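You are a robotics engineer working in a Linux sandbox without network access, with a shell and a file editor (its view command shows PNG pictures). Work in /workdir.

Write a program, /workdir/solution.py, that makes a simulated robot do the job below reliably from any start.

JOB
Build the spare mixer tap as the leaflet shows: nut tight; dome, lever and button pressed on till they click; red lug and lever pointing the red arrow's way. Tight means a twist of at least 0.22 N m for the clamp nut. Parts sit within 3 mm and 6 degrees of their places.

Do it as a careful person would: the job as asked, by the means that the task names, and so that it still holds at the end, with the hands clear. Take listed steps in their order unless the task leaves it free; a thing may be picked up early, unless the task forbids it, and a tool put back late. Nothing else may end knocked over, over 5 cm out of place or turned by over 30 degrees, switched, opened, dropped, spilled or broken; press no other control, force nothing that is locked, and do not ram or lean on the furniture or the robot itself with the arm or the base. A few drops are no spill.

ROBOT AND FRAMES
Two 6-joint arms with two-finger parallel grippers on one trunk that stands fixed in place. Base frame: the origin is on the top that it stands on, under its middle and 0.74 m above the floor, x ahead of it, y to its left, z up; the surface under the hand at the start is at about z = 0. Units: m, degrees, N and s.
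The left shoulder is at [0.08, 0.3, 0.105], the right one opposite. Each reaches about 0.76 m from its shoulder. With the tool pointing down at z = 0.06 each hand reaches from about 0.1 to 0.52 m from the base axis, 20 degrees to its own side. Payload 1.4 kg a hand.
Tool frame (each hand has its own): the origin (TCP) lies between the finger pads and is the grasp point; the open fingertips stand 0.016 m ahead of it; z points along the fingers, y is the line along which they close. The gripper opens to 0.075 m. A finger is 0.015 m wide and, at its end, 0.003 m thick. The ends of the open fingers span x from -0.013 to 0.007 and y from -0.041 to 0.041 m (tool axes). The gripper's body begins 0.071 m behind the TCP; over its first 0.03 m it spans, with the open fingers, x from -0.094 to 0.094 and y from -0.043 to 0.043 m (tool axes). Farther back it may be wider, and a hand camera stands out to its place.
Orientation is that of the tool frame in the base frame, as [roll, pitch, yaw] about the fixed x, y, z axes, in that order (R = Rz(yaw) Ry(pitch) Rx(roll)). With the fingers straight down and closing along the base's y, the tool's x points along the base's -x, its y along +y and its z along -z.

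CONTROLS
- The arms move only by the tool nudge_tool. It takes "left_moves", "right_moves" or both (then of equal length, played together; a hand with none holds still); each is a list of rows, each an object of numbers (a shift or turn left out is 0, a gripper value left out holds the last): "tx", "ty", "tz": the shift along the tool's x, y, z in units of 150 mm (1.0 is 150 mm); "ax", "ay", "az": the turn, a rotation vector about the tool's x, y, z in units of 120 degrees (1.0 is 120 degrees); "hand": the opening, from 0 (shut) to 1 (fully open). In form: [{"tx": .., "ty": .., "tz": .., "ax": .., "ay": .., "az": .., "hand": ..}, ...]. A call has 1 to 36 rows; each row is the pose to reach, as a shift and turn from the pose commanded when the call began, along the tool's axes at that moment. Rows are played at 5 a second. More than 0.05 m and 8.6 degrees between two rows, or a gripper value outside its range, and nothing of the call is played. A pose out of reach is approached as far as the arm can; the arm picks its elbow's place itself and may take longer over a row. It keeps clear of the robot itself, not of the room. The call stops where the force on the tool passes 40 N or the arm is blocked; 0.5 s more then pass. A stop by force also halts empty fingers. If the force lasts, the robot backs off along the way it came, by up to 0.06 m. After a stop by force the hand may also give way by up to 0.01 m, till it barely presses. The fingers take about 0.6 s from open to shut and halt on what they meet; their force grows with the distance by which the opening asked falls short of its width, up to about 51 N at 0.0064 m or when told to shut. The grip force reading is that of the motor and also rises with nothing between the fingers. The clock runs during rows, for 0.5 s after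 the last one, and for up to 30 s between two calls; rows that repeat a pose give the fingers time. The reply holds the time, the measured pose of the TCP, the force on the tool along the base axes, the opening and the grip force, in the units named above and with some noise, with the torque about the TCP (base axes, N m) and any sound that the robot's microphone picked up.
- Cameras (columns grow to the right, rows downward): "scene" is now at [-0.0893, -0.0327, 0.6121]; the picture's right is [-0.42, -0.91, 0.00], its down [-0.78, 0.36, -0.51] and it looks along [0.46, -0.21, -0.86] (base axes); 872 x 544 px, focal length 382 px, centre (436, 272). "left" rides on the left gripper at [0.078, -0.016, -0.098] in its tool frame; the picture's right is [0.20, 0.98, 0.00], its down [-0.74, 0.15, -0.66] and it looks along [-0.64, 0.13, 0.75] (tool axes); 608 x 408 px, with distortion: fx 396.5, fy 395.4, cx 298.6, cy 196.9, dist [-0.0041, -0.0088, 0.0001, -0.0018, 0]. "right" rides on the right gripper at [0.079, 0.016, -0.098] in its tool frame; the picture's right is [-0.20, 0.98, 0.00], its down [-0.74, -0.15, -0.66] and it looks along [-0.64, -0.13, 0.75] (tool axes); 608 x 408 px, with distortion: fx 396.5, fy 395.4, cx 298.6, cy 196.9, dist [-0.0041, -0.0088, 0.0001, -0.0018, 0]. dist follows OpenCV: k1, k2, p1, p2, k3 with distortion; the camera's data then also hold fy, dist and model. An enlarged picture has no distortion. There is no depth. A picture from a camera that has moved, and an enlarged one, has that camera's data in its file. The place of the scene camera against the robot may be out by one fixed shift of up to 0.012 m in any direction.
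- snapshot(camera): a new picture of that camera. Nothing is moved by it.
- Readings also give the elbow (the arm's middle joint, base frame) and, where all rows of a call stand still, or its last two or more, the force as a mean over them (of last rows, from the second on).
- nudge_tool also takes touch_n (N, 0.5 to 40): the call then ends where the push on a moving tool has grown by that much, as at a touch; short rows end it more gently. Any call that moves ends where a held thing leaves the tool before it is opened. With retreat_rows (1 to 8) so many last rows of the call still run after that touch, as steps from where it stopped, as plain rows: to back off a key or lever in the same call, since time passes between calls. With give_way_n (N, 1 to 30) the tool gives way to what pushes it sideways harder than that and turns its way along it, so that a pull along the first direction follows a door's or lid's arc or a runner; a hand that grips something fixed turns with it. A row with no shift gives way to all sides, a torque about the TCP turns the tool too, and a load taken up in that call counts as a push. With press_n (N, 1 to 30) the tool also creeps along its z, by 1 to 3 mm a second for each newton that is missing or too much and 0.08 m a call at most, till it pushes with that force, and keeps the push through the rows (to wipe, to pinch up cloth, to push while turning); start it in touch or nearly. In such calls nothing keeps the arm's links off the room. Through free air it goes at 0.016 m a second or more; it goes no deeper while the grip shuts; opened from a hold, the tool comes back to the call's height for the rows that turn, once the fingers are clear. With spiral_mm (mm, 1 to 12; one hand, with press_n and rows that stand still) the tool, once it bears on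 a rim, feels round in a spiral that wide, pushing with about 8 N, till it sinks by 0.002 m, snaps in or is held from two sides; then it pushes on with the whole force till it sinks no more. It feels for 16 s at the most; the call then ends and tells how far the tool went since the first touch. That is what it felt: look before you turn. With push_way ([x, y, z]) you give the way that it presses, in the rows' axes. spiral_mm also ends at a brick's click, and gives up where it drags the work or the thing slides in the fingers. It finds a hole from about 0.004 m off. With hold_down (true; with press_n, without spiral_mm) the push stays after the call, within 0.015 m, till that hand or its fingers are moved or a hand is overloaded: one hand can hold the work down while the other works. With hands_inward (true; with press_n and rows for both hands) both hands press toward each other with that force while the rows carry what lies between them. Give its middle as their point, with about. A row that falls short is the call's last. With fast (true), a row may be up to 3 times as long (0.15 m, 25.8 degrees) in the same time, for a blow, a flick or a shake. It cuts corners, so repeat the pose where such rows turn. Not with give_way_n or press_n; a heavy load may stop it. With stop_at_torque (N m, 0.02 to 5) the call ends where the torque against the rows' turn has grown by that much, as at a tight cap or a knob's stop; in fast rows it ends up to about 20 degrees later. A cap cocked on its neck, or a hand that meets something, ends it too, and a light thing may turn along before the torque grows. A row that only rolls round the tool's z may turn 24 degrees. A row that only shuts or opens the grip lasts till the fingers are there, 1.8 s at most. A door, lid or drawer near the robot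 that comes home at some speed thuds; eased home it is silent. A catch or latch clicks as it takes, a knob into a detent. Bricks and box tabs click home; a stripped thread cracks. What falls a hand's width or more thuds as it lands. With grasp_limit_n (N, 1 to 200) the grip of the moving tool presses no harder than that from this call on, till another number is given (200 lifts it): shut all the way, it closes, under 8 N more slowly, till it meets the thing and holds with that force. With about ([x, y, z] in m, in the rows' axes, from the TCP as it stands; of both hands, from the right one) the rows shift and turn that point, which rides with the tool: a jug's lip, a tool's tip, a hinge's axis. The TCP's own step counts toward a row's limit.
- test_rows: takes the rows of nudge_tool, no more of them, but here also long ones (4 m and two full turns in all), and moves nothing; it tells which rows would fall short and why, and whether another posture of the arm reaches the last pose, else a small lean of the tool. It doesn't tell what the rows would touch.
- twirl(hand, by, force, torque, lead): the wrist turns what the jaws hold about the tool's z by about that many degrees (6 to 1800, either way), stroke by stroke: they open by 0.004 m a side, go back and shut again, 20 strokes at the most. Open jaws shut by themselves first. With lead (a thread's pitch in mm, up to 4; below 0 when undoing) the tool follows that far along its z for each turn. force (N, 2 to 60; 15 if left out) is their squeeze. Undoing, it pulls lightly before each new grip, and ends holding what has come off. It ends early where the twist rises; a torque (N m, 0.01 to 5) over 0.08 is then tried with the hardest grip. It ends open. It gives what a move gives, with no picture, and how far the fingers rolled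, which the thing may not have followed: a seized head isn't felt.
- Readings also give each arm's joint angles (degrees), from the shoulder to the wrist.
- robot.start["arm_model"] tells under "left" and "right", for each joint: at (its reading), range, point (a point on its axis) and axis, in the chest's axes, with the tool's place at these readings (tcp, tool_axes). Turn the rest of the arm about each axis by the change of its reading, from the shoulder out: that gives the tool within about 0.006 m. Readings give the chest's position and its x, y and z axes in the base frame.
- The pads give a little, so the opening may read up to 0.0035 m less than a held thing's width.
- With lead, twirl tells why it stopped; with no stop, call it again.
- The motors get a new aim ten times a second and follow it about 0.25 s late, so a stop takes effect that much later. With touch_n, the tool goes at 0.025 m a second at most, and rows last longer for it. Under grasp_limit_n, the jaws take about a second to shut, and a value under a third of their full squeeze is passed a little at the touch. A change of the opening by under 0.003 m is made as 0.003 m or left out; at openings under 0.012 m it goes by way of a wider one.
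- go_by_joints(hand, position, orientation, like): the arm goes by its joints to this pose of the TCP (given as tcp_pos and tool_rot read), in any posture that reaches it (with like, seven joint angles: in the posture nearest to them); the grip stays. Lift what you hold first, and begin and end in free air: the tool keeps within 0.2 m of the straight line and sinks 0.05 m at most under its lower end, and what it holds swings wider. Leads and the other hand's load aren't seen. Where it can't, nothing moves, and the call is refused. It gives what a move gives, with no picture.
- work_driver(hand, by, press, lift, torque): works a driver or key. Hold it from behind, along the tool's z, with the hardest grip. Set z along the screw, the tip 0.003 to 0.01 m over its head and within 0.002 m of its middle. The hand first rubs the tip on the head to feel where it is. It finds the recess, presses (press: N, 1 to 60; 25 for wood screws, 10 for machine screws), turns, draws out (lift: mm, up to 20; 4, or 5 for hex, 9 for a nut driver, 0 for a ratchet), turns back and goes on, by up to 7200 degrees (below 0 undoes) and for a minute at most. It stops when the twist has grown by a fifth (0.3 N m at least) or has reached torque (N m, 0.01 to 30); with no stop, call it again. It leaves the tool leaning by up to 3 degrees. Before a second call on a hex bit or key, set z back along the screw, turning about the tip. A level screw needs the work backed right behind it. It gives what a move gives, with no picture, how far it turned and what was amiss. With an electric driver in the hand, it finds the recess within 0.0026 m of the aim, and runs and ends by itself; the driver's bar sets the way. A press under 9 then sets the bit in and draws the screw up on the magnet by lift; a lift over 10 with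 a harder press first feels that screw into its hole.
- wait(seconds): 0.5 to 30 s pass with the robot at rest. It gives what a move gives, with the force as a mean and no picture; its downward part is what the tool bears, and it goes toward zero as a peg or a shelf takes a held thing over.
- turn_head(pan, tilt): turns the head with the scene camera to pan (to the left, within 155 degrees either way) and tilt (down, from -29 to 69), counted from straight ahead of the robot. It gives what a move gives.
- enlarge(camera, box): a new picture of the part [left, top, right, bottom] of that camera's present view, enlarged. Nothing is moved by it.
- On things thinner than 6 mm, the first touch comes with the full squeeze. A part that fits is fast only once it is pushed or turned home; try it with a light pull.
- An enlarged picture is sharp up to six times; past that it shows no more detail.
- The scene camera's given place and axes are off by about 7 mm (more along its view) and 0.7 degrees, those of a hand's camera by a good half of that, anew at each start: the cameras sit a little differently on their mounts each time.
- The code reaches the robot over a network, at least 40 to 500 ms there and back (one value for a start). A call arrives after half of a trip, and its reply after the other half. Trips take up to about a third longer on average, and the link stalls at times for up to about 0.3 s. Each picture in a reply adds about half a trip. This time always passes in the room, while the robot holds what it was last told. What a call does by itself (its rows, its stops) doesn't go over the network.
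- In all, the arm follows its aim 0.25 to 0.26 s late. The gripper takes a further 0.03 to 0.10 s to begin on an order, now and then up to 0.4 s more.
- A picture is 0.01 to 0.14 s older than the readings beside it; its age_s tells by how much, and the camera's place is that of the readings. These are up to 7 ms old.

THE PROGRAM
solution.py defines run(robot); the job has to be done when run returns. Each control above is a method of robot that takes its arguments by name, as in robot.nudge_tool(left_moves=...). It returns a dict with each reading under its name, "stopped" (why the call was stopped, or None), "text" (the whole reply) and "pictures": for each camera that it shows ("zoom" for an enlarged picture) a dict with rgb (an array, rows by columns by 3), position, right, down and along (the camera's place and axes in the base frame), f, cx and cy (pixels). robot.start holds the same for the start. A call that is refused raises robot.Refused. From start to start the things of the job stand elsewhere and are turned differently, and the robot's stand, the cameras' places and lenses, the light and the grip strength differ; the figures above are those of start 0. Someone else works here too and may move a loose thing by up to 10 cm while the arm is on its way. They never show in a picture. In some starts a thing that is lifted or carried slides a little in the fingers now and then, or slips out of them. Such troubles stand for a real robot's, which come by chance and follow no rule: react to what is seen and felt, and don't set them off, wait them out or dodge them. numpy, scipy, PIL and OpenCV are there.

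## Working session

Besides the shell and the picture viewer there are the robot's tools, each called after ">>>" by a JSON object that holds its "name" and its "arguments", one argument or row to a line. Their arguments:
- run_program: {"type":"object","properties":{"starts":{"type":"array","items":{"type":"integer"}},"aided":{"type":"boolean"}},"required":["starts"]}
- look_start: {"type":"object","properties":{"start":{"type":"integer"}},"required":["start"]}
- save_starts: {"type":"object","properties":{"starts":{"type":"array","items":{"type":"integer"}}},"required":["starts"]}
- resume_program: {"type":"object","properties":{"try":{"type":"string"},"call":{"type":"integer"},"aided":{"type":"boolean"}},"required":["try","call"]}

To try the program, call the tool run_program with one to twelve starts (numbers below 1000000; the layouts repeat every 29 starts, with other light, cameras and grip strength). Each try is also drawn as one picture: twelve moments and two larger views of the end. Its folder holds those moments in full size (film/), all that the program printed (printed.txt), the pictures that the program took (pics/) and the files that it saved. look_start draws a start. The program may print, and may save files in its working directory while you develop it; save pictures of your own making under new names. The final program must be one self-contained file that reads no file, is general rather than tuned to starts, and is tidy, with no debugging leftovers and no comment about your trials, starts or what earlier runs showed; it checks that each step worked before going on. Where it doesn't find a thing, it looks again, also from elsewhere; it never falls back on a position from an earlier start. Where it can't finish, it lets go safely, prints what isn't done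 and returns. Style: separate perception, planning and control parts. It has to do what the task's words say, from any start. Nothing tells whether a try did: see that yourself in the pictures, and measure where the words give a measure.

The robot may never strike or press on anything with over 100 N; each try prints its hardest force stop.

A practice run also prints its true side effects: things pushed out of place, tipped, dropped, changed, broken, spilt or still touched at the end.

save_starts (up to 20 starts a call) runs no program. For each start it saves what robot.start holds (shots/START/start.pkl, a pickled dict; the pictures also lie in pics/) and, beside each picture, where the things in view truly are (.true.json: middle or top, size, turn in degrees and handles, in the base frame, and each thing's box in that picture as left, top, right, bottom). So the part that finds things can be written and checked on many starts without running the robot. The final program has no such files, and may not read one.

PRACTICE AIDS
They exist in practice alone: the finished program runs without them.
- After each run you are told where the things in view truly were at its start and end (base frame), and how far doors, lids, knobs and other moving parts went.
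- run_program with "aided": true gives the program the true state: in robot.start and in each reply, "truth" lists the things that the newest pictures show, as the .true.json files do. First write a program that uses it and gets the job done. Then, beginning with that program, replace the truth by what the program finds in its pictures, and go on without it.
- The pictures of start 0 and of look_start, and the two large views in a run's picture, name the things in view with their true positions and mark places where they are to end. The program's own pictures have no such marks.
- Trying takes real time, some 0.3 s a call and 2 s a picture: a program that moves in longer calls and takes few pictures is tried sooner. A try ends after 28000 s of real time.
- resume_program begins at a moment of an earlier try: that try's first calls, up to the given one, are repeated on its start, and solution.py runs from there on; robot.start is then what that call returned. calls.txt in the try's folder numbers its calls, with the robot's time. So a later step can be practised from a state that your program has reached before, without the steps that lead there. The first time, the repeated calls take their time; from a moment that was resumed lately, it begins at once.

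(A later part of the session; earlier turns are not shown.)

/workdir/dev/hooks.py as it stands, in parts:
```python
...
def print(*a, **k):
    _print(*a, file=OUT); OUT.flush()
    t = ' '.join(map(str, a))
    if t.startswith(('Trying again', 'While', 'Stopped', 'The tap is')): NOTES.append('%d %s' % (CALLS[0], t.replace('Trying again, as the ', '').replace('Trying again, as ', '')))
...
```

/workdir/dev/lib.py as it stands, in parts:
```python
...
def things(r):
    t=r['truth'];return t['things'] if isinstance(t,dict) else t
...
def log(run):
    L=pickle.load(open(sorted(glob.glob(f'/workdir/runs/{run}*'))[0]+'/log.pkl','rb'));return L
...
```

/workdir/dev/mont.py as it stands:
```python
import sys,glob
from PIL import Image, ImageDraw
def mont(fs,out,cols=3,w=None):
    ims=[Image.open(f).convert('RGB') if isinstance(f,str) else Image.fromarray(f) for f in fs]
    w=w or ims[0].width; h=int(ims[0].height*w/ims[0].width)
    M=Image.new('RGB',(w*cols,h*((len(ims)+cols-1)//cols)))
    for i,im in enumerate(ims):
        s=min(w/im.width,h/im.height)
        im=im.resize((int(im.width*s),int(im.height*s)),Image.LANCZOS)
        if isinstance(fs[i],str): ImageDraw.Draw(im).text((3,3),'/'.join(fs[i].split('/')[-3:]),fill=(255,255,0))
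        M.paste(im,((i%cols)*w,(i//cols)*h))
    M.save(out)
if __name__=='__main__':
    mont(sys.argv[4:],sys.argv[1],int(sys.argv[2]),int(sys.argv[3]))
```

```bash
cd /workdir; ls runs/029_start95 | head -40; cat dev/hooks.py; cat dev/lib.py; cat dev/exp12.py
```

```text
calls.txt
film
film.png
fit_005_front.jpg
fit_007_board.jpg
fit_009_front.jpg
fit_010_front.jpg
fit_011_front.jpg
fit_012_front.jpg
fit_013_front.jpg
fit_014_front.jpg
fit_015_front.jpg
fit_016_front.jpg
fit_017_front.jpg
fit_018_front.jpg
fit_019_front.jpg
fit_020_front.jpg
fit_021_front.jpg
fit_022_front.jpg
fit_029_board.jpg
fit_031_board.jpg
fit_033_board.jpg
fit_035_board.jpg
fit_037_board.jpg
fit_045_board.jpg
fit_047_board.jpg
fit_049_board.jpg
fit_051_board.jpg
fit_053_board.jpg
fit_057_front.jpg
fit_068_front.jpg
fit_070_front.jpg
fit_073_front.jpg
fit_084_front.jpg
fit_086_front.jpg
fit_089_front.jpg
fit_101_front.jpg
fit_103_front.jpg
fit_106_front.jpg
fit_117_front.jpg


# ---------------- development hooks ----------------
import pickle, base64, zlib, traceback, time
np.set_printoptions(precision=2, suppress=True, linewidth=200)
LOG = []; CALLS = [0]; NOTES = []
OUT = open('out.txt', 'w'); _print = print
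def print(*a, **k):
    _print(*a, file=OUT); OUT.flush()
    t = ' '.join(map(str, a))
    if t.startswith(('Trying again', 'While', 'Stopped', 'The tap is')): NOTES.append('%d %s' % (CALLS[0], t.replace('Trying again, as the ', '').replace('Trying again, as ', '')))
SHAPES = {s.name: s for s in (BOARD, GASKET, PLATE, SPOUT, RING, CARTRIDGE, NUT, DOME, LEVER, BUTTON, STAND, LEAFLET, REST)}
U6 = np.r_[[1e3] * 3, [1 / DEG] * 3]
_call = Rig.call
def _logged(self, name, **a):
    r = _call(self, name, **a); CALLS[0] += 1
    e = {k: v for k, v in r.items() if k != 'pictures'}
    LOG.append(dict(n=CALLS[0], name=name, args=a, r=e))
    for c, p in r.get('pictures', {}).items():
        q = dict(p); q['rgb'] = cv2.imencode('.png', p['rgb'])[1]; LOG[-1]['pic'] = q
    x = [l for l in r['text'].split('\n') if l and not l.startswith(('left_', 'right_', 'chest', 'head', 'time', 'right joints', 'left joints', 'truth'))]
    if r['stopped'] or (x and name not in ('snapshot', 'enlarge')): print('  [%d %.1f] %s %s' % (CALLS[0], r['time_s'], r['stopped'], ' | '.join(x)[:300]))
    if self.readings['time_s'] > LIMIT: raise RuntimeError('dev time limit')
    return r
LIMIT = 1400
Rig.call = _logged
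_pic = Hand.picture
def _picture(self, around=None):
    v = _pic(self, around); v.n = CALLS[0]
    LOG[-1].update(C=v.T, side=self.side, mount=self.arm.mount, q=self.q(), opening=self.opening(), world=world_of(WORKER[0]))
    return v
Hand.picture = _picture
WORKER = [None]
def world_of(w):
    return dict(things=[(t.shape.name, t.T, t.fitted) for t in w.room.things],
                loads={s: (w.room.things.index(h.load), h.held) for s, h in w.hands.items() if h.load in w.room.things})
def draw_fit(tag, *fits):
    view = fits[0].scene(fits[0].x)[0][0]; im = view.rgb.copy()
    for f in fits:
        for t, hits in zip(getattr(f, 'traces', []), getattr(f, 'hits', [])):
            for p, h in zip(t.uv, hits):
                cv2.circle(im, (int(p[0] * 8), int(p[1] * 8)), 9, (0, 255, 255) if h else (255, 0, 255), -1, cv2.LINE_AA, 3)
    cv2.putText(im, '%d %s %s' % (CALLS[0], tag, ' '.join('%.2f' % f.support for f in fits)), (4, 18), 0, .6, (255, 255, 0), 2)
    cv2.imwrite('fit_%03d_%s.jpg' % (CALLS[0], tag), im[:, :, ::-1])
def wrap_fn(name, after):
    f = globals()[name]
    def g(*a, **k):
        r = f(*a, **k); after(r, *a, **k); return r
    globals()[name] = g
def wrap_method(cls, name, after=None, before=None):
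    f = getattr(cls, name)
    def g(*a, **k):
        if before: before(*a, **k)
        r = f(*a, **k)
        if after: after(r, *a, **k)
        return r
    setattr(cls, name, g)
def now(): return '[%d %.0fs]' % (CALLS[0], WORKER[0].rig.readings['time_s'])
wrap_fn('sight_board', lambda r, *a: (print(now(), 'board', '%.2f' % r[1].support, r[1].count, r[1].x * U6), draw_fit('board', r[1])))
wrap_fn('best_front', lambda r, v, p, *a: (print(now(), 'front', p.shape.name, '%.2f' % r[1].support, r[1].count, r[0][:3, 3] * 1e3, '%.0f %.0f' % (yaw_of(r[0]) / DEG, tilt_of(r[0]) / DEG), r[1].x * U6), draw_fit('front', r[1])))
wrap_fn('identify',lambda r,v,p,*a:(print(now(),'IDENT',p.shape.name,'%.2f'%r[1].support,r[1].count,r[0][:3,3]*1e3,'t%.0f'%(tilt_of(r[0])/DEG)),draw_fit('ident',r[1])) if a[-1] else None)
wrap_fn('find_mount', lambda r, told, views: print(now(), 'mount', offset(told, r) * U6))
def save_state(w, tag):
    sv = JOB[0].surveyor
    st = dict(calls=CALLS[0], world=world_of(w), lost=[t.lost for t in w.room.things], room={k: v for k, v in w.room.__dict__.items() if k not in ('things', 'board', 'arms')},
              walls=w.room.walls, mat=w.room.mat, head={k: v for k, v in w.head.__dict__.items() if k != 'rig'}, done=JOB[0].done,
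              surveyor=dict(mat_points=sv.mat_points, cells=sv.cells,odds=sv.odds),
              lenses={k: dict(v.__dict__, rgb=None, _slopes=None) for k, v in w.rig.lenses.items()},
              hands={s: ({k: v for k, v in h.__dict__.items() if k not in ('rig', 'arm', 'load')}, h.arm.__dict__) for s, h in w.hands.items()})
    pickle.dump(st, open('state_%03d_%s.pkl' % (CALLS[0], tag.replace(' ', '_')), 'wb'))
def load_state(w, blob):
    st = pickle.loads(zlib.decompress(base64.b64decode(blob))); CALLS[0] = st['calls']
    w.room.things = [Thing(SHAPES[n], T, f) for n, T, f in st['world']['things']]
    for t, l in zip(w.room.things, st['lost']): t.lost = l
    w.room.__dict__.update(st['room']); w.room.board = w.room.all(BOARD, True)[0]
    JOB[0].surveyor.__dict__.update(st['surveyor']); JOB[0].done = st['done']
    for k, d in st['lenses'].items():
        w.rig.lenses[k] = object.__new__(View); w.rig.lenses[k].__dict__.update(d)
    w.head.__dict__.update(st['head'])
    for s, (h, a) in st['hands'].items():
        w.hands[s].__dict__.update(h); w.hands[s].arm.__dict__.update(a)
    for s, (i, h) in st['world']['loads'].items(): w.hands[s].load, w.hands[s].held = w.room.things[i], h
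TRUE_SHAPES = {'mixer tap body': BOARD, 'deck gasket': GASKET, 'deck plate': PLATE, 'swivel spout': SPOUT, 'bearing ring': RING, 'tap cartridge': CARTRIDGE, 'clamp nut': NUT, 'dome cover': DOME, 'steel lever': LEVER, 'lever button': BUTTON, 'spout stand': STAND, 'leaflet': LEAFLET, 'plate rest': REST}
def truths(r):
    t = r.get('truth', []); return t['things'] if isinstance(t, dict) else t
def thing_of(t):
    sh = TRUE_SHAPES[t['name']]; yaw = t['yaw'] * DEG
    R = turn_z(yaw if sh in (STAND, REST) else yaw + 90 * DEG if sh is LEAFLET else yaw - 90 * DEG)
    mid = sh.middle
    if sh is SPOUT:
        mid = np.array([.0855, 0, .063]); R = R @ (turn_y(t['tilt'] * DEG) if t['tilt'] < 60 else turn_x(90 * DEG))
    T = pose(t['centre']) @ R @ pose(-mid)
    if sh is not SPOUT and t['tilt'] < 3: T[2, 3] = t['foot_top_z'][0]
    return Thing(sh, T)
def show_truth(w, name=None):
    r = w.rig.call('snapshot', camera='scene')
    for t in truths(r):
        if t['name'] in TRUE_SHAPES and (name is None or TRUE_SHAPES[t['name']].name == name): print('   truth', t['name'], t['centre'], t['yaw'], t['tilt'], t['foot_top_z'], {k: v for k, v in t.items() if k not in ('name', 'centre', 'yaw', 'tilt', 'foot_top_z', 'box', 'size')})
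def state(h, tag=''):
    print('  ', now(), tag, 'miss', offset(h.arm.tool(h.goal), h.tool()) * U6, 'F', h.reading('force'), 'M', h.reading('moment'), 'op %.1f' % (h.opening() * 1e3), h.reading('gripper_force'))
JOB=[None]
def dev_main(robot, body):
    if STATE:
        dummy = dict(rgb=np.zeros((4, 4, 3), np.uint8), f=1, cx=1, cy=1, right=(1, 0, 0), down=(0, 1, 0), along=(0, 0, 1), position=(0, 0, 0))
        robot.start['pictures'] = {k: dummy for k in ('left', 'right', 'scene')}
    job = JOB[0] = Job(robot); w = WORKER[0] = job.worker
    if STATE:
        load_state(w, STATE)
    try: body(job)
    except Exception: traceback.print_exc(file=OUT); NOTES.append('EXC ' + traceback.format_exc()[-120:])
    pickle.dump(LOG, open('log.pkl', 'wb'))
    OUT.close()
    _print('done', job.done, ' | '.join(NOTES)[:700])

_watch = Head.picture
def _watched(self, around=None):
    v = _watch(self, around); v.n = CALLS[0]; w = WORKER[0]
    LOG[-1].update(C=v.T, side='scene', world=world_of(w), tools={s: (h.tool(), h.opening()) for s, h in w.hands.items()}, qs={s: h.q() for s, h in w.hands.items()})
    return v
Head.picture = _watched
wrap_fn('locate_held',lambda r,*a:(print(now(),'held %.2f'%r[1].support,r[1].count,r[1].x*U6),draw_fit('held',r[1])))
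wrap_fn('locate_fit',lambda r,v,b,*a:print(now(),'tap',len(v),offset(b@shift(z=.13),r[0]@shift(z=.13))*U6,r[1] is not None))
wrap_fn('locate_tap',lambda r,v,*a:print(now(),'  tapfit %.2f'%r[1].support,r[1].count,r[1].x*U6))
def _tri(r,a,b,shape,held):
    r=r[0],r[2]
    print(now(),'TRI',shape.name,np.round(r[1].supports,2),r[1].count,r[1].x[:6]*U6,'depth %.2f'%(r[1].x[6]*1e3))
    if not hasattr(r[1],'traces'): return
    ims=[]
    for k,(view,_,_) in enumerate(r[1].scene(r[1].x)):
        im=view.rgb.copy()
        for p,h in zip(r[1].traces[k].uv,r[1].hits[k]):cv2.circle(im,(int(p[0]*8),int(p[1]*8)),9,(0,255,255) if h else (255,0,255),-1,cv2.LINE_AA,3)
        ims.append(cv2.resize(im,(608,408)))
    cv2.imwrite('fit_%03d_tri.jpg'%CALLS[0],np.hstack(ims)[:,:,::-1])
wrap_fn('triangulate',_tri)
wrap_fn('witness_view',lambda r,*a:print(now(),'witness',None if r is None else r/DEG))
def _surveyed(r,s,*a):
    print('== survey',now(),'lack',[p.shape.name for p in s.lacking()],(s.odds>0).sum(),(s.odds>1).sum())
wrap_method(Surveyor,'survey',_surveyed)
wrap_method(Surveyor,'search_by_hand',_surveyed)
wrap_method(Surveyor,'forget',lambda r,s,t:print('   forget',t.shape.name,t.T[:3,3]*1e3))
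wrap_method(Hand,'settle',lambda r,h,*a,**k:state(h,'settled'))
wrap_method(Hand,'fingers',lambda r,h,*a,**k:state(h,'fingers'))
def wrap_static(name,after):
    f=getattr(Worker,name)
    def g(*a,**k):
        r=f(*a,**k);after(r,*a,**k);return r
    setattr(Worker,name,staticmethod(g))
wrap_static('lower',lambda r,h,T,*a,**k:state(h,'lower to %.1f lag %.1f'%(T[2,3]*1e3,r*1e3)))
wrap_static('bear_down',lambda r,h,T,*a,**k:state(h,'bear %s at %.1f lag %.1f'%(np.array(a),T[2,3]*1e3,r*1e3)))
wrap_static('feel_round',lambda r,h,T,*a,**k:(state(h,'feel %s off %s'%(r,offset(T,h.part())*U6)),NOTES.append('%d feel %s %s'%(CALLS[0],h.load.shape.name[:4],r))))
wrap_method(Hand,'through',lambda r,h,*a,**k:state(h,'travel'))
wrap_static('draw_tight',lambda r,h,*a,**k:state(h,'draw_tight %s'%r))
_follow=Hand.follow
def _followed(self,path,push=0.0,*a,**k):
    _follow(self,path,push,*a,**k)
    if np.linalg.norm((push+np.zeros(6))[:3])>5 or 'stop_at_torque' in k: state(self,'push %.0f'%np.linalg.norm(push[:3]))
Hand.follow=_followed

wrap_fn('locate_on_tap',lambda r,v,b,tap,sh,*a:(print(now(),'ontap',sh.name,'%.2f'%r[1].support,r[1].count,untwist(r[0])*U6),draw_fit('ontap',r[1])))
wrap_fn('plan_carry',lambda r,room,th,*a:print('==',now(),th.shape.name,th.T[:3,3]*1e3,r.side,'%.1f'%r.cost,'HANDED'*r.handed,None if r.spot is None else r.spot[:3,3]*1e3))
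wrap_fn('best_spout_yaw',lambda r,*a:print('== spout yaw',r/DEG))
def _tr(w,name):
    if 'truth' in w.rig.readings:
        for t in truths(w.rig.readings):
            if t['name'] in TRUE_SHAPES and TRUE_SHAPES[t['name']].name==name: print('   truth', t['name'], t['centre'], t['yaw'], t['tilt'], t['foot_top_z'])
wrap_method(Surveyor,'inspect',lambda r,s,th,step,*a:_tr(s.worker,th.shape.name))
wrap_method(Job,'mount',before=lambda j,step:save_state(j.worker,step.shape.name))
wrap_method(Worker,'tighten',before=lambda w,*a:save_state(w,'tighten'))
wrap_method(Worker,'swivel',before=lambda w,sp,st,yaw:print('== swivel',now(),yaw_of(inv(w.room.board.T)@sp.T)/DEG,'to',yaw/DEG))
wrap_method(Worker,'press_on_top',before=lambda w,*a:print('== press on top',now()))
def whole(job):
    try:
        if not STATE: job.prepare()
        job.build(); print('The tap is built.')
    except Trouble as trouble: job.give_up(trouble)

def _seated(home,w,h,step,home0):
    print('   BIAS',step.shape.name,'felt',offset(home0,h.part())*U6)
wrap_method(Worker,'slide_on',_seated)
import glob,json,pickle,sys,time,os
for _f in sorted(glob.glob('/workdir/src/[a-y]_*.py')):
    exec(compile(open(_f).read(),_f,'exec'))
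from PIL import Image
from mont import mont
np.set_printoptions(precision=4,suppress=True,linewidth=170)
def load(png):
    j=json.load(open(png[:-4]+'.json'));j['rgb']=np.array(Image.open(png).convert('RGB'));return View(j)
def draw(view,things,scale=1,blockers=(),crop=False,img=None):
    im=cv2.resize(view.rgb,None,fx=scale,fy=scale,interpolation=cv2.INTER_CUBIC) if img is None else img
    allp=[]
    for m,T in things:
        t=Trace(view,m,T,[(a,b) for a,b in things if a is not m]+list(blockers))
        if not len(t.uv):continue
        o,s=view.edges_across(t.uv,t.normals,2);hit=((abs(o)<1.2)&(s>.2)).any(1)
        for p,h in zip(t.uv,hit):
            q=(p+.5)*scale-.5;allp.append(q)
            cv2.circle(im,(int(round(q[0]*8)),int(round(q[1]*8))),8,(0,255,255) if h else (255,0,255),-1,cv2.LINE_AA,3)
    if crop and allp:
        a=np.maximum(np.min(allp,0)-25,0).astype(int);b=(np.max(allp,0)+25).astype(int);im=im[a[1]:b[1],a[0]:b[0]]
    return np.ascontiguousarray(im)
def bundle(items,build,p0,ps,widths=(4,3,2,1.4,1,.7,.7),pose_s=[.01]*3+[.05]*3,verbose=True,count=500):
    """items: list of dict(view,T,blockers); fits the shape parameters and every pose"""
    p=np.array(p0,float);p0=p.copy();ps=np.array(ps,float);n=len(p)
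    for w in widths:
        D=[];cache={}
        for it in items:
            key=it.get('op');bb=build if key is None else build(key)
            if key not in cache:
                m=bb(p);cache[key]=m,[bb(p+np.eye(n)[i]*1e-2) if ps[i]>0 else m for i in range(n)]
            m,ms=cache[key]
            v,T=it['view'],it['T'];t=Trace(v,m,T,it.get('blockers',()),count)
            if len(t.uv)<10: D.append(None);continue
            P=t.points(m)
            Jp=np.stack([((v.pixels(apply(moved(T,s),P))-t.uv)*t.normals).sum(1)/1e-5 for s in np.eye(6)*1e-5],1)
            Js=np.stack([((v.pixels(apply(T,t.points(mm)))-t.uv)*t.normals).sum(1)/1e-2 for mm in ms],1)
            o,s=v.edges_across(t.uv,t.normals,int(3*w+2));D.append([Jp,Js,o,s,np.zeros(6)])
        dp=np.zeros(n);Pp=np.diag(np.maximum(ps,1e-6)**-2.)
        for k in range(6):
            sig=max(.6,w*(1-.08*k));H=Pp.copy();g=-Pp@(p+dp-p0);keep=[]
            for d,it in zip(D,items):
                if d is None:keep.append(None);continue
                Jp,Js,o,s,dx=d;miss=o-(Jp@dx+Js@dp)[:,None];od=s*np.exp(-.5*(miss/sig)**2);tr=od/(od.sum(1,keepdims=True)+.12)
                W=tr.sum(1)/sig**2/4;r=(tr*miss).sum(1)/sig**2/4
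                PP=np.diag(np.array(it.get('s',pose_s))**-2.)
                A=np.linalg.inv(Jp.T@(Jp*W[:,None])+PP);Bm=Jp.T@(Js*W[:,None]);gp=Jp.T@r-PP@dx
                H+=Js.T@(Js*W[:,None])-Bm.T@A@Bm;g+=Js.T@r-Bm.T@A@gp;keep.append((A,Bm,gp))
                it['support']=float(((abs(miss)<1.2)&(s>.2)).any(1).mean())
            st=np.linalg.solve(H,g);dp+=st
            for d,kp in zip(D,keep):
                if d is not None:d[4]+=kp[0]@(kp[2]-kp[1]@st)
        p+=dp
        for d,it in zip(D,items):
            if d is not None:it['T']=moved(it['T'],d[4])
    if verbose:print('p',p.round(2),'\n sd',np.sqrt(np.diag(np.linalg.inv(H))).round(2),'\n support',np.round([it.get('support',0) for it in items],2))
    return p
def tool_of(r,side): return pose(r[side+'_tcp_pos'],Rotation.from_euler('xyz',r[side+'_tool_rot'],degrees=True).as_matrix())
def things(r):
    t=r['truth'];return t['things'] if isinstance(t,dict) else t
def rectify(view,T,x0,x1,y0,y1,px=4,grid=10,gain=1):
    """picture warped onto the plane z=0 of pose T (camera frame), mm ranges; x right, y up"""
    xs=np.arange(x0,x1,1/px);ys=np.arange(y1,y0,-1/px);X,Y=np.meshgrid(xs,ys)
    uv=view.pixels(apply(T,np.stack([X,Y,0*X],-1)*MM)).astype(np.float32)
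    im=cv2.remap(view.rgb,uv,None,cv2.INTER_CUBIC)
    if gain!=1: im=(255*(im/255.)**(1/gain)).astype(np.uint8)
    o=im.copy()
    for g in range(int(np.ceil(x0/grid))*grid,int(x1),grid):
        cv2.line(o,(int((g-x0)*px),0),(int((g-x0)*px),im.shape[0]),(255,0,0) if g==0 else (0,255,255),1)
    for g in range(int(np.ceil(y0/grid))*grid,int(y1),grid):
        cv2.line(o,(0,int((y1-g)*px)),(im.shape[1],int((y1-g)*px)),(255,0,0) if g==0 else (0,255,255),1)
    im=cv2.addWeighted(im,.7,o,.3,0)
    for g in range(int(np.ceil(x0/grid/2))*grid*2,int(x1),grid*2): cv2.putText(im,str(g),(int((g-x0)*px)+1,12),0,.4,(255,255,0),1)
    for g in range(int(np.ceil(y0/grid/2))*grid*2,int(y1),grid*2): cv2.putText(im,str(g),(1,int((y1-g)*px)-1),0,.4,(255,255,0),1)
    return im
TRUE_SHAPES={'mixer tap body':BOARD,'deck gasket':GASKET,'deck plate':PLATE,'swivel spout':SPOUT,'bearing ring':RING,'tap cartridge':CARTRIDGE,'clamp nut':NUT,'dome cover':DOME,'steel lever':LEVER,'lever button':BUTTON,'spout stand':STAND,'leaflet':LEAFLET,'plate rest':REST}
def thing_of(t):
    sh=TRUE_SHAPES[t['name']];yaw=t['yaw']*DEG
    if sh in(STAND,): R=turn_z(yaw)
    elif sh is REST: R=turn_z(yaw)
    elif sh is LEAFLET: R=turn_z(yaw+90*DEG)
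    else: R=turn_z(yaw-90*DEG)
    mid=sh.middle
    if sh is SPOUT:
        mid=np.array([.0855,0,.063]);R=R@(turn_y(t['tilt']*DEG) if t['tilt']<60 else turn_x(90*DEG))
    T=pose(t['centre'])@R@pose(-mid)
    if sh is not SPOUT and t['tilt']<3: T[2,3]=t['foot_top_z'][0]
    return Thing(sh,T)
def layout(st):
    out=[]
    for c in('scene','left','right'):
        for t in json.load(open(f'/workdir/shots/{st}/pics/000_{c}.true.json'))['things']:
            if t['name'] in TRUE_SHAPES and abs(t['centre'][1])<.8 and not any(o['name']==t['name'] and o['centre']==t['centre'] for o in out): out.append(t)
    return [thing_of(t) for t in out]
U6=np.r_[[1e3]*3,[1/DEG]*3]
SHAPES={s.name:s for s in TRUE_SHAPES.values()}
def log(run):
    L=pickle.load(open(sorted(glob.glob(f'/workdir/runs/{run}*'))[0]+'/log.pkl','rb'));return L
def view_of(e):
    p=dict(e['pic']);p['rgb']=cv2.imdecode(p['rgb'],1);v=View(p)
    if 'C' in e:v.T=e['C']
    return v
def track(L,side,start):
    """per nudge: commanded joints of all rows, measured joints after"""
    aim=tool_of(start,side);out=[];B=inv(ARM_BASES[side])
    for e in L:
        rows=e['args'].get(side+'_moves')
        if e['name']!='nudge_tool' or not rows:continue
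        P=[aim@twist(np.array([r[k] for k in ROW_KEYS])*ROW_UNITS) for r in rows]
        m=tool_of(e['r'],side);out.append((e['n'],inverse(B@np.array([aim]+P),True),inverse(B@m,True),e))
        aim=m if e['r']['stopped'] else P[-1]
    return out
def scatter(sets,out,cols=3,size=420):
    ims=[]
    for title,x,y,xr,yr in sets:
        im=np.full((size*2//3,size,3),255,np.uint8);H,W=im.shape[:2]
        fx=lambda v:int((v-xr[0])/(xr[1]-xr[0])*W);fy=lambda v:int(H-(v-yr[0])/(yr[1]-yr[0])*H)
        for g in np.linspace(*xr,9):cv2.line(im,(fx(g),0),(fx(g),H),(225,225,225));cv2.putText(im,'%.2g'%g,(fx(g),H-3),0,.35,(0,0,0))
        for g in np.linspace(*yr,9):cv2.line(im,(0,fy(g)),(W,fy(g)),(225,225,225));cv2.putText(im,'%.2g'%g,(2,fy(g)),0,.35,(0,0,0))
        for a,b in zip(x,y):cv2.circle(im,(fx(np.clip(a,*xr)),fy(np.clip(b,*yr))),2,(200,0,0),-1)
        cv2.putText(im,title,(40,15),0,.5,(0,0,200));ims.append(im)
    mont(ims,out,cols,size)
def jr(r,side):
    a=np.array(r[side+'_joint angles']);s=-1 if side=='left' else 1
    return np.array([s*a[0],a[1],a[3]-90,a[4],s*(90-a[5]),s*a[6]])*DEG
def items_from(run,name,ns,mesh,reach=.012,tilt=.006,yaw=.03):
    L=log(run);out=[]
    for n in ns:
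        e=L[[x['n'] for x in L].index(n)];v=view_of(e);W=e['world'];fing=(fingers_at(e['opening']),inv(e['mount']))
        ld=W['loads'].get(e['side'])
        if ld and W['things'][ld[0]][0]==name:T=e['C']@inv(e['mount'])@ld[1];tl=.08
        else:T=min([t[1] for t in W['things'] if t[0]==name],key=lambda T:norm(T[:3,3]-apply(e['C']@inv(e['mount']),[0,0,.05])));tl=tilt
        T,f=locate(v,mesh,T,[reach/2]*3+[tl,tl,yaw],[fing],reach)
        out.append(dict(view=v,T=inv(v.T)@T,blockers=[fing],T0=T,n=n,e=e))
    return out
def room_of(path):
    st=pickle.load(open(glob.glob('/workdir/runs/'+path)[0],'rb'));room=Room()
    room.things=[Thing(SHAPES[n],T,f) for n,T,f in st['world']['things']];room.walls,room.mat,room.board=st['walls'],st['mat'],room.all(BOARD,True)[0]
    for s,(h,a) in st['hands'].items():
        room.arms[s]=object.__new__(ArmModel);room.arms[s].__dict__.update(a)
    return room,st
def start_of(n): return pickle.load(open(f'/workdir/shots/{n}/start.pkl','rb'))
LIMIT=3000
DROP=[None]; WANT={}; RNG=[None]
_lc=Rig.call
def _dropping(self,name,**a):
    if DROP[0] is not None and name=='nudge_tool':
        rows=a.get('left_moves') or a.get('right_moves')
        k=DROP[0]
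        for i,r in enumerate(rows):
            if i>=k: r['hand']=1.0
        DROP[0]=max(0,k-len(rows))
    return _lc(self,name,**a)
Rig.call=_dropping
_hover=Worker.hover
def _hovered(w,hand,step,witnessed):
    if WANT.get(step.shape.name,0)>0:
        WANT[step.shape.name]-=1; thing=hand.load
        costs=fitting_costs(w.room.space(hand.side,[thing]),step,w.room.board.T,inv(hand.held)[None],np.array([hand.opening()]),1*DEG)[0]
        q=hand.arm.joints(raised(w.room.board.T,0.012)@shift(z=step.entry+HOVER)@turn_z(step.yaws[costs.argmin()])@inv(hand.held))
        corners=None if np.isnan(q).any() else w.space(hand).path(hand.goal,q,hand.opening(),(thing.shape,hand.held))
        if corners is not None:
            rows=sum(max(np.abs(a-b).max()/ROW_TURN,norm(hand.arm.tool(a)[:3,3]-hand.arm.tool(b)[:3,3])/ROW_SHIFT) for a,b in zip(corners,corners[1:]))/0.8
            DROP[0]=int(RNG[0].uniform(0.3,0.9)*rows); wd=hand.width; hand.width=0
            try: hand.through(corners,pace=0.8)
            except Trouble as e: print('drop trouble',e)
            DROP[0]=None; hand.fingers(FULL_OPENING); hand.load=None; thing.T,thing.lost=hand.part(),True
            w.rig.call('snapshot',camera='scene'); _tr(w,step.shape.name)
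            raise Missing('DROP '+step.shape.name[:4])
    return _hover(w,hand,step,witnessed)
Worker.hover=_hovered
def _pc(r,room,th,*a):
    if tilt_of(th.T)>35*DEG: NOTES.append('%s t%.0f %s%.0f'%(th.shape.name[:4],tilt_of(th.T)/DEG,'H' if r.handed else 'R' if r.spot is not None else 'D',r.cost))
wrap_fn('plan_carry',_pc)
wrap_method(Job,'fetch',before=lambda j,step,f:save_state(j.worker,'f_'+step.shape.name) if f else None)
def body(job):
    if not STATE: job.prepare()
    RNG[0]=np.random.default_rng(int(abs(job.room.board.T[0,3])*1e6))
    WANT.update(DROPS)
    try: job.build(); print('The tap is built.')
    except Trouble as trouble: job.give_up(trouble)
DROPS={'cartridge':1,'clamp nut':1,'dome':1,'lever':1,'button':1}
def run(robot): dev_main(robot,body)
```

```bash
cd /workdir; cat src/g_control.py; cat src/d_kinematics.py
```

```text
# ======================================================================================
# CONTROL: the robot's calls, and moving one hand along joint paths
# ======================================================================================

ROW_KEYS = ("tx", "ty", "tz", "ax", "ay", "az")
ROW_UNITS = np.array([0.15] * 3 + [120 * DEG] * 3)
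ROW_SHIFT, ROW_TURN, ROWS_PER_CALL = 0.04, 7.2 * DEG, 24
FRICTION_LAG = np.array([0.15, 0.24, 0.22, 0.22, 0.22, 0.22]) * DEG


class Trouble(Exception):
    """A step did not work out."""


class Stopped(Trouble):
    """The robot ended a move early."""


class Missing(Trouble):
    """A thing is not where it was."""


class Awkward(Trouble):
    """A part lies badly in the fingers."""


class Rig:
    """The robot, with its newest readings and the number of clicks heard."""

    def __init__(self, robot):
        self.robot, self.readings, self.clicks, self.hands = robot, dict(robot.start), 0, []
        self.lenses = {name: View(picture) for name, picture in robot.start["pictures"].items()}

    def call(self, name, **arguments):
        try:
            reply = getattr(self.robot, name)(**arguments)
        except self.robot.Refused as refusal:
            raise Trouble(f"{name} was refused: {refusal}")
        self.readings.update(reply)
        heard = reply["text"].partition("heard:")[2].partition("\n")[0]
        self.clicks += "snap" in heard or "click" in heard
        return reply

    def picture(self, camera, around=None):
        """A new view, enlarged round some points in the camera's frame if they are given."""
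        if around is None:
            return View(self.call("snapshot", camera=camera)["pictures"][camera])
        lens = self.lenses[camera]
        size = np.array([lens.width, lens.height], float)
        uv = np.clip(lens.pixels(around.reshape(-1, 3)), 0, size)
        half = size / 2 * np.clip((np.ptp(uv, axis=0) / size).max(), 1 / 6, 1)
        middle = np.clip((uv.min(0) + uv.max(0)) / 2, half, size - half)
        box_ = [int(round(v)) for v in (*(middle - half), *(middle + half))]
        return View(self.call("enlarge", camera=camera, box=box_)["pictures"]["zoom"])


class Head:
    """The scene camera; errors tell how it truly sits against its told pose, at each pan and tilt."""

    def __init__(self, rig):
        self.rig, self.errors, self.angles = rig, {}, None
        self.told = rig.lenses["scene"].told

    def camera(self):
        return self.told @ self.errors.get(self.angles, next(iter(self.errors.values()), np.eye(4)))

    def turn(self, pan, tilt):
        """Turns to these degrees, and gives the whole view."""
        if self.angles != (pan, tilt):
            self.rig.call("turn_head", pan=pan, tilt=tilt)
            self.angles = pan, tilt
        return self.picture()

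    def picture(self, around=None):
        """A new view, enlarged round some points in the base frame."""
        view = self.rig.picture("scene", None if around is None else apply(inv(self.camera()), around))
        self.told = view.told
        view.T = self.camera()
        return view


class Hand:
    """Moves one arm. Joints are as the robot reads them; poses are true ones, by the arm's model.
    load is the thing in the fingers, held its pose in the tool's frame and width the opening when it was taken."""

    def __init__(self, rig, side):
        self.rig, self.side = rig, side
        self.arm = ArmModel(side, inv(self.read_pose()) @ rig.lenses[side].told)
        self.load = self.held = self.width = None
        self.resume()
        rig.hands.append(self)

    def resume(self):
        """Takes the measured pose as the commanded one, as the robot does after a stop."""
        self.aim, self.goal, self.trim, self.push = self.read_pose(), self.q(), np.zeros(6), np.zeros(6)
        self.doubt = 2 * self.scatter()

    def scatter(self):
        """Covariance of the pose at which friction lets the tool come to rest."""
        J = jacobian(self.goal, np.zeros(3)) * FRICTION_LAG[:, None]
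        return J.T @ J + np.diag([0.4 * MM] * 3 + [0.001] * 3) ** 2

    def check_aim(self):
        """The commanded pose is known only as a sum of rows; each miss in free air corrects it a little."""
        base, scatter = ARM_BASES[self.side], self.scatter()
        gain = self.doubt @ np.linalg.inv(self.doubt + scatter)
        miss = untwist(forward(self.q())[0] @ inv(forward(self.goal)[0]))
        self.aim = base @ twist(gain @ miss) @ inv(base) @ self.aim
        self.doubt += 0.04 * scatter - gain @ self.doubt

    def reading(self, name):
        return np.array(self.rig.readings[f"{self.side}_{name}"], float)

    def read_pose(self):
        return pose(self.reading("tcp_pos"),
                    Rotation.from_euler("xyz", self.reading("tool_rot"), degrees=True).as_matrix())

    def q(self):
        return inverse(inv(ARM_BASES[self.side]) @ self.read_pose(), stretch=True)

    def tool(self):
        return self.arm.tool(self.q())

    def camera(self):
        return self.tool() @ self.arm.mount

    def part(self):
        return self.tool() @ self.held

    def landing(self, T, level):
        """The pose T of the held part, or as much above it as the fingertips would reach below a level."""
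        return raised(T, dip(T @ inv(self.held), level))

    def opening(self):
        return float(self.reading("opening"))

    def picture(self, around=None):
        """A new view from the hand's camera, enlarged round some points in the base frame."""
        view = self.rig.picture(self.side, None if around is None else apply(inv(self.camera()), around))
        view.T, view.fingers = self.camera(), [(fingers_at(self.opening()), inv(self.arm.mount))]
        return view

    def nudge(self, poses, opening=None, **options):
        """One call through commanded poses."""
        rows = [dict(zip(ROW_KEYS, map(float, untwist(inv(self.aim) @ T) / ROW_UNITS))) for T in poses]
        if opening is not None:
            for row in rows:
                row["hand"] = float(np.clip(opening / FULL_OPENING, 0, 1))
        reply = self.rig.call("nudge_tool", **{f"{self.side}_moves": rows}, **options)
        self.aim, why = poses[-1], reply["stopped"] or ("out of reach" in reply["text"] and "out of reach")
        if why:
            for hand in self.rig.hands:
                hand.resume()
        if self.load is not None and self.opening() < self.width - min(0.004, self.width / 2):
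            thing, self.load = self.load, None
            thing.T, thing.lost = self.part(), True
            raise Missing(f"the {thing.shape.name} slipped out of the fingers")
        if why:
            raise Stopped(f"the {self.side} arm was stopped: {why}")

    def command(self, q, push):
        """Joints to ask for so that the soft arm stands at q, bears its load and exerts the push
        (force and torque at the tool's origin, along the base's axes)."""
        if self.load is not None:
            lift = self.load.shape.weight * UP
            lever = self.arm.tool(q)[:3, :3] @ apply(self.held, self.load.shape.balance)
            push = push + np.r_[lift, np.cross(lever, lift)]
        return q + self.trim + strain(q + self.arm.zeros, push)

    def follow(self, path, push=0.0, pace=1.0, hold=0, opening=None, rows=None, **options):
        """Glides through a dense path of joints while the push changes evenly to the one given."""
        if np.isnan(path).any():
            raise Trouble("a pose is out of reach")
        pushes = np.linspace(self.push, push + np.zeros(6), len(path) + 1)[1:]
        commands = []
        for q, step, wrench in zip(path, np.diff(path, axis=0, prepend=self.goal[None]), pushes):
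            self.trim += (FRICTION_LAG * np.sign(step) - self.trim) * (1 - np.exp(-np.abs(step) / (0.5 * DEG)))
            commands.append(self.command(q, wrench))
        commands = np.clip(commands, np.minimum(JOINT_LOW, path), np.maximum(JOINT_HIGH, path))
        T = np.concatenate([[inv(ARM_BASES[self.side]) @ self.aim], forward(commands)[0]])
        commands = np.vstack([inverse(T[0], stretch=True), commands])
        turn = Rotation.from_matrix(T[1:, :3, :3] @ T[:-1, :3, :3].transpose(0, 2, 1)).magnitude()
        effort = np.maximum(np.linalg.norm(np.diff(T[:, :3, 3], axis=0), axis=1) / ROW_SHIFT, turn / ROW_TURN) / pace
        effort = np.r_[0, np.cumsum(effort + 1e-9)]
        count = math.ceil(effort[-1] + 1.6) if effort[-1] > 0.4 else 1
        speeds = np.minimum(1, np.minimum(0.5 * (np.arange(count) + 1), 0.3 * (count - np.arange(count))))
        speeds = speeds if rows is None else np.ones(rows)
        marks = np.r_[np.cumsum(speeds) / speeds.sum(), np.ones(hold)] * effort[-1]
        poses = ARM_BASES[self.side] @ forward(np.array([np.interp(marks, effort, c) for c in commands.T]).T)[0]
        self.goal, self.push = path[-1], pushes[-1]
        for chunk in np.array_split(poses, math.ceil(len(poses) / ROWS_PER_CALL)):
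            self.nudge(chunk, opening, **options)

    def through(self, corners, **options):
        self.follow(np.vstack([np.linspace(a, b, 25) for a, b in zip(corners, corners[1:])]), hold=1, **options)
        self.check_aim()

    def line(self, *targets, **options):
        """Moves the tool along straight lines through true poses."""
        stops = [self.arm.tool(self.goal), *targets]
        poses = [moved(A, share * offset(A, B)) for A, B in zip(stops, targets) for share in np.linspace(0, 1, 12)]
        self.follow(self.arm.joints(np.array(poses)), **options)

    def miss(self, point=np.zeros(3)):
        """How far a point of the tool, and the tool's axes, are from where they should be."""
        return offset(self.tool() @ pose(point), self.arm.tool(self.goal) @ pose(point))

    def settle(self, within, upright, point=FINGERTIP, tries=3):
        """Closes in on the goal in free air till a point of the tool is within a distance of it, level and upright."""
        for _ in range(tries):
            miss = self.miss(point)
            if max(norm(miss[:2]), 0.04 * norm(miss[3:])) < within and abs(miss[2]) < upright:
                break
            miss[2] *= abs(miss[2]) > upright / 2
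            wanted = moved(self.tool() @ pose(point), miss) @ pose(-point)
            self.trim = np.clip(self.trim + np.nan_to_num(self.arm.joints(wanted) - self.q()), -1.5 * DEG, 1.5 * DEG)
            self.follow(self.goal[None], self.push, hold=1)

    def pressing(self, force, point, torque=(0, 0, 0)):
        """The push with which the hand exerts a force at a point, and a torque."""
        return np.r_[force, np.cross(point - self.arm.tool(self.goal)[:3, 3], force) + torque]

    def fingers(self, opening, squeeze=None):
        """Opens or shuts the grip where it is."""
        options = {} if squeeze is None else {"grasp_limit_n": squeeze}
        self.nudge([self.aim], opening, **options)
        return self.opening()


# ======================================================================================
# KINEMATICS of one arm in the frame of its own base; all functions take stacks of inputs
# ======================================================================================

ARM_BASES = {"left": shift(0.06, 0.3, 0.105), "right": shift(0.06, -0.3, 0.105)}
SHOULDER, UPPER_ARM, FOREARM, WRIST = 0.02, 0.264, (0.245, 0.06), 0.074
TOOL_OFFSET = np.array([0.044, 0.0, 0.1663])
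TOOL_AXES = np.array([[0, 0, 1.0], [0, 1, 0], [-1, 0, 0]])
JOINT_LOW = np.array([-140, -80, -68, -88, -88, -118]) * DEG
JOINT_HIGH = np.array([140, 110, 66, 88, 88, 118]) * DEG
JOINT_STIFFNESS = np.array([80, 80, 80, 10, 10, 10.0])


def turns(axis, angles):
    """Stack of rotation matrices about the x (0), y (1) or z (2) axis."""
    R = np.zeros(np.shape(angles) + (3, 3))
    i, j = (axis + 1) % 3, (axis + 2) % 3
    R[..., axis, axis] = 1
    R[..., i, i] = R[..., j, j] = np.cos(angles)
    R[..., j, i] = np.sin(angles)
    R[..., i, j] = -R[..., j, i]
    return R


def forward(q):
    """Tool pose, the points of shoulder, elbow, forearm end and wrist, and the axis of the fifth joint."""
    swing, upper, fore, pitch = q[..., 0], q[..., 1], q[..., 1:3].sum(-1), q[..., 1:4].sum(-1)
    out = np.cumsum([SHOULDER + 0 * upper, UPPER_ARM * np.sin(upper),
                     FOREARM[0] * np.cos(fore) + FOREARM[1] * np.sin(fore), WRIST * np.cos(pitch)], axis=0)
    high = np.cumsum([0 * upper, UPPER_ARM * np.cos(upper),
                      FOREARM[1] * np.cos(fore) - FOREARM[0] * np.sin(fore), -WRIST * np.sin(pitch)], axis=0)
    points = np.moveaxis(np.stack([out * np.cos(swing), out * np.sin(swing), high], -1), 0, -2)
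    link = turns(2, swing) @ turns(1, pitch)
    T = np.zeros(q.shape[:-1] + (4, 4))
    T[..., :3, :3] = link @ turns(2, q[..., 4]) @ turns(0, q[..., 5]) @ TOOL_AXES
    T[..., :3, 3] = points[..., 3, :] + T[..., :3, :3] @ TOOL_OFFSET
    T[..., 3, 3] = 1
    return T, points, link[..., 2]


def inverse(T, stretch=False):
    """Joint angles for tool poses; where they are out of reach, not-a-number or else the arm stretched."""
    R = T[..., :3, :3]
    wrist = T[..., :3, 3] - R @ TOOL_OFFSET
    swing = np.arctan2(wrist[..., 1], wrist[..., 0])
    M = turns(2, -swing) @ R @ TOOL_AXES.T
    pitch = np.arctan2(-M[..., 2, 0], M[..., 0, 0])
    out = np.hypot(wrist[..., 0], wrist[..., 1]) - SHOULDER - WRIST * np.cos(pitch)
    high = wrist[..., 2] + WRIST * np.sin(pitch)
    fore = math.hypot(*FOREARM)
    cosine = (out ** 2 + high ** 2 - UPPER_ARM ** 2 - fore ** 2) / (2 * UPPER_ARM * fore)
    bend = np.arccos(np.where(np.abs(cosine) <= 1, cosine, 1.0 if stretch else np.nan))
    upper = np.arctan2(out, high) - np.arctan2(fore * np.sin(bend), UPPER_ARM + fore * np.cos(bend))
    elbow = bend - math.pi / 2 + math.atan2(FOREARM[1], FOREARM[0])
    return np.stack([swing, upper, elbow, pitch - upper - elbow, np.arcsin(np.clip(M[..., 1, 0], -1, 1)),
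                     np.arctan2(-M[..., 1, 2], M[..., 1, 1])], -1)


def joint_margin(q):
    """Least distance of any joint from its end, or of the wrist from where the first joint would lose its say."""
    upper, fore, pitch = q[..., 1], q[..., 1:3].sum(-1), q[..., 1:4].sum(-1)
    out = SHOULDER + UPPER_ARM * np.sin(upper) + FOREARM[0] * np.cos(fore) + FOREARM[1] * np.sin(fore) \
        + WRIST * np.cos(pitch)
    return np.nan_to_num(np.minimum(np.minimum(q - JOINT_LOW, JOINT_HIGH - q).min(-1), (out - 0.05) / 0.25), nan=-9.0)


def jacobian(q, point):
    """For each joint, the shift of a point that rides on the tool and the tool's turn (6 x 6)."""
    T, points, fifth = forward(q)
    level = np.stack([-np.sin(q[..., 0]), np.cos(q[..., 0]), 0 * q[..., 0]], -1)
    axes = np.stack([UP + 0 * level, level, level, level, fifth, T[..., :3, 2]], -2)
    levers = point[..., None, :] - np.concatenate([0 * points[..., :1, :], points, points[..., 3:, :]], -2)
    return np.concatenate([np.cross(axes, levers), axes], -1)


def strain(q, wrench):
    """How far the soft joints have to be asked beyond q for a force and a torque at the tool's origin."""
    return jacobian(q, forward(q)[0][..., :3, 3]) @ wrench / JOINT_STIFFNESS


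def tool_axes(heading, lean):
    """Tool pose with the fingers down, leaning forward toward the heading."""
    return turn_z(heading) @ turn_y(-lean) @ np.diag([-1.0, 1, -1, 1])


def hand_balls():
    """Balls (x, y, z, radius in metres) that cover the hand, and which finger (-1, 0, 1) moves each."""
    finger = [(5, 1.3, 15, 1.4), (-4, 1.3, 15, 1.4), (5, 1.6, 9, 1.7), (-9, 1.6, 9, 1.7), (4.5, 2.2, 2, 2.3),
              (-16, 2.2, 2, 2.3), (3.5, 3, -7, 3.1), (-22, 3, -7, 3.1), (2.5, 4.2, -17, 4.3), (-14, 4.2, -17, 4.3),
              (-29, 4.2, -17, 4.3), (0.5, 7.2, -29, 6), (-20, 7, -29, 6), (-39, 7, -29, 6), (-1, 10.5, -42, 8),
              (-28, 10, -42, 8), (-54, 9, -45, 7), (-72, 9, -50, 7), (-3, 13, -59, 10), (-30, 13, -59, 10),
              (-60, 13, -59, 10), (-89, 10, -55, 8)]
    body = [(x, y, -78, 12) for x in (-2, -23, -44, -65, -86) for y in (-34, 0, 34)]
    body += [(-44, 0, -105, 32), (-84, 0, -98, 20), (-44, 0, -140, 32), (5, 0, -121, 10), (30, 0, -119, 13),
             (55, 0, -117, 16), (87, 14, -111, 23), (87, -14, -111, 23)]
    balls = np.array(finger + [(x, -y, z, r) for x, y, z, r in finger] + body) * MM
    return balls, np.repeat([1, -1, 0], [len(finger), len(finger), len(body)])


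HAND_BALLS, BALL_FINGER = hand_balls()
CAMERA_BALLS = np.flatnonzero(HAND_BALLS[:, 0] > 0.08)
# Balls on the links: shares of shoulder, elbow, forearm end and wrist, offset along the fifth joint, radius.
LINK_BALLS = np.array([(0.75, 0.25, 0, 0, 0, 0.045), (0.5, 0.5, 0, 0, 0, 0.045), (0.25, 0.75, 0, 0, 0, 0.045),
                       (0, 1, 0, 0, 0, 0.06), (0, 0.75, 0.25, 0, 0, 0.065), (0, 0.5, 0.5, 0, 0, 0.055),
                       (0, 0.25, 0.75, 0, 0, 0.045), (0, 0, 1, 0, 0, 0.045), (0, 0, 0, 1, 0, 0.04),
                       (0, 0, 0, 1, 0.06, 0.042)])
BALL_RADII = np.r_[HAND_BALLS[:, 3], LINK_BALLS[:, 5]]
SIGHTING_WEIGHTS = 1 / np.array([0.5 * MM] * 3 + [0.0018] * 3)


def hand_ball_centres(T, opening):
    return carried(T, HAND_BALLS[:, :3] + np.multiply.outer(np.multiply.outer(opening, BALL_FINGER), (0, 0.5, 0)))


def ball_centres(q, opening):
    """Centres of the balls that cover hand and links."""
    T, points, fifth = forward(q)
    links = LINK_BALLS[:, :4] @ points + LINK_BALLS[:, 4:5] * fifth[..., None, :]
    return np.concatenate([hand_ball_centres(T, opening), links], -2)


def dip(T, level):
    """How far the fingertips of tools at these poses reach below a level."""
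    tips = np.array([(FINGER_SECTIONS[-1][1], 0, FINGER_SECTIONS[-1][0]), (FINGER_FRONT, 0, FINGER_SECTIONS[-1][0])])
    return np.maximum(level - carried(T, tips * MM)[..., 2].min(-1), 0)


class ArmModel:
    """One arm as it truly stands: its base, joint zeros and camera mount differ from what it reports."""

    SPREAD = np.r_[0.018, 0.012, 0.004, 0.012, 0.015, 0.015,
                   1e-4, 0.008, 0.008, 0.05, 0.05, 0.05,
                   0.0005, 0.0005, 0.0005, 0.004, 0.004, 0.004]

    def __init__(self, side, mount):
        self.side, self.seen_mount, self.sightings = side, mount, []
        self.adopt(np.zeros(len(self.SPREAD)))

    def adopt(self, x):
        self.x = x
        self.base, self.zeros, self.mount = moved(ARM_BASES[self.side], x[:6]), x[6:12], moved(self.seen_mount, x[12:])

    def tool(self, q):
        """True tool poses at these joint readings."""
        return self.base @ forward(q + self.zeros)[0]

    def joints(self, T):
        """Joint readings at which the tool truly has these poses."""
        return inverse(inv(self.base) @ T) - self.zeros

    def margin(self, q):
        return np.minimum(joint_margin(q), joint_margin(q + self.zeros))

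    def balls(self, q, opening):
        return apply(self.base, ball_centres(q + self.zeros, opening))

    def sensitivity(self, q, point):
        """How much each unknown shows, in standard errors, in a view of a point from each set of joints."""
        x, cameras = self.x, []
        for step in np.vstack([0 * x, np.diag(self.SPREAD) * 0.01]):
            self.adopt(x + step)
            cameras.append(self.tool(q) @ self.mount)
        self.adopt(x)
        D = np.array(cameras[1:]) @ np.linalg.inv(cameras[0])
        effect = np.concatenate([D[..., :3, :3] @ point + D[..., :3, 3] - point, D[..., (2, 0, 1), (1, 2, 0)]], -1)
        return (effect * SIGHTING_WEIGHTS * 100).transpose(1, 2, 0)

    def learn(self, q, seen, truth, weights):
        """Takes in that a thing with the pose truth showed at the pose seen (camera frame), and refits."""
        self.sightings.append((q, seen, truth, weights))
        qs, seens, truths, weights = (np.array(column) for column in zip(*self.sightings))

        def misses(x):
            self.adopt(x)
            T = self.tool(qs) @ self.mount @ seens
            turn = Rotation.from_matrix(T[:, :3, :3] @ truths[:, :3, :3].transpose(0, 2, 1)).as_rotvec()
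            miss = (np.c_[T[:, :3, 3] - truths[:, :3, 3], turn] * weights).ravel()
            return np.r_[miss / (1 + (miss / 2.5) ** 2) ** 0.25, x / self.SPREAD]

        self.adopt(least_squares(misses, self.x, x_scale=self.SPREAD, max_nfev=15).x)
```

```bash
cd /workdir; cd dev; cat > t1.py <<'E'
from lib import *
ims=[np.array(Image.open(f'../runs/029_start95/{n}.jpg')) for n in ('fit_013_front','fit_057_front','fit_073_front','fit_089_front')]
mont(ims,'/tmp/a.png',2,608)
L=log('029_start95')
for e in L:
    if 'truth' in e['r'] and e['n'] in (13,57,68,70,73,84):
        for t in things(e['r']):
            if t['name'] in('deck gasket','plate rest','deck plate'):print(e['n'],t['name'],t['centre'],t['yaw'],t['tilt'],t['foot_top_z'],t['size'])
E
python t1.py; grep -n "GASKET\|REST" ../src/b_shapes.py ../src/f_planning.py | cut -c1-200
```

```text
13 deck gasket [0.254, 0.299, 0.016] -4.0 0 [0.014, 0.018] [0.254, 0.056, 0.004]
13 deck plate [0.261, 0.39, 0.02] -4.0 0 [0.014, 0.025] [0.252, 0.055, 0.011]
57 deck gasket [0.254, 0.299, 0.016] -4.0 0 [0.014, 0.018] [0.254, 0.056, 0.004]
57 deck plate [0.261, 0.39, 0.02] -4.0 0 [0.014, 0.025] [0.252, 0.055, 0.011]
57 plate rest [0.257, 0.345, 0.007] -94.0 0 [0.0, 0.014] [0.17, 0.14, 0.014]
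68 deck gasket [0.254, 0.299, 0.016] -4.0 0 [0.014, 0.018] [0.254, 0.056, 0.004]
68 deck plate [0.261, 0.39, 0.02] -4.0 0 [0.014, 0.025] [0.252, 0.055, 0.011]
70 deck gasket [0.254, 0.299, 0.016] -4.0 0 [0.014, 0.018] [0.254, 0.056, 0.004]
70 deck plate [0.261, 0.39, 0.02] -4.0 0 [0.014, 0.025] [0.252, 0.055, 0.011]
73 deck gasket [0.254, 0.299, 0.016] -4.0 0 [0.014, 0.018] [0.254, 0.056, 0.004]
73 deck plate [0.261, 0.39, 0.02] -4.0 0 [0.014, 0.025] [0.252, 0.055, 0.011]
73 plate rest [0.257, 0.345, 0.007] -94.0 0 [0.0, 0.014] [0.17, 0.14, 0.014]
84 deck gasket [0.254, 0.299, 0.016] -4.0 0 [0.014, 0.018] [0.254, 0.056, 0.004]
84 deck plate [0.261, 0.39, 0.02] -4.0 0 [0.014, 0.025] [0.252, 0.055, 0.011]
../src/b_shapes.py:135:REST = Shape("plate rest", box(-85, 85, 55, 69, 0, 13.5) + box(-85, 85, -69, -55, 0, 13.5) + box(-6, 6, -55, 55, 0, 5),
../src/b_shapes.py:137:GASKET = Shape("gasket",
../src/f_planning.py:104:        counts = {BOARD: 1, STAND: 1, REST: 3, GASKET: 1, PLATE: 1}
../src/f_planning.py:457:    return [Step(GASKET, plate_grasps(56, ((-1.5, 0), (0, 1))), 20, (0, math.pi), (POST_TOP, 119, 100, 55, DECK)),
```

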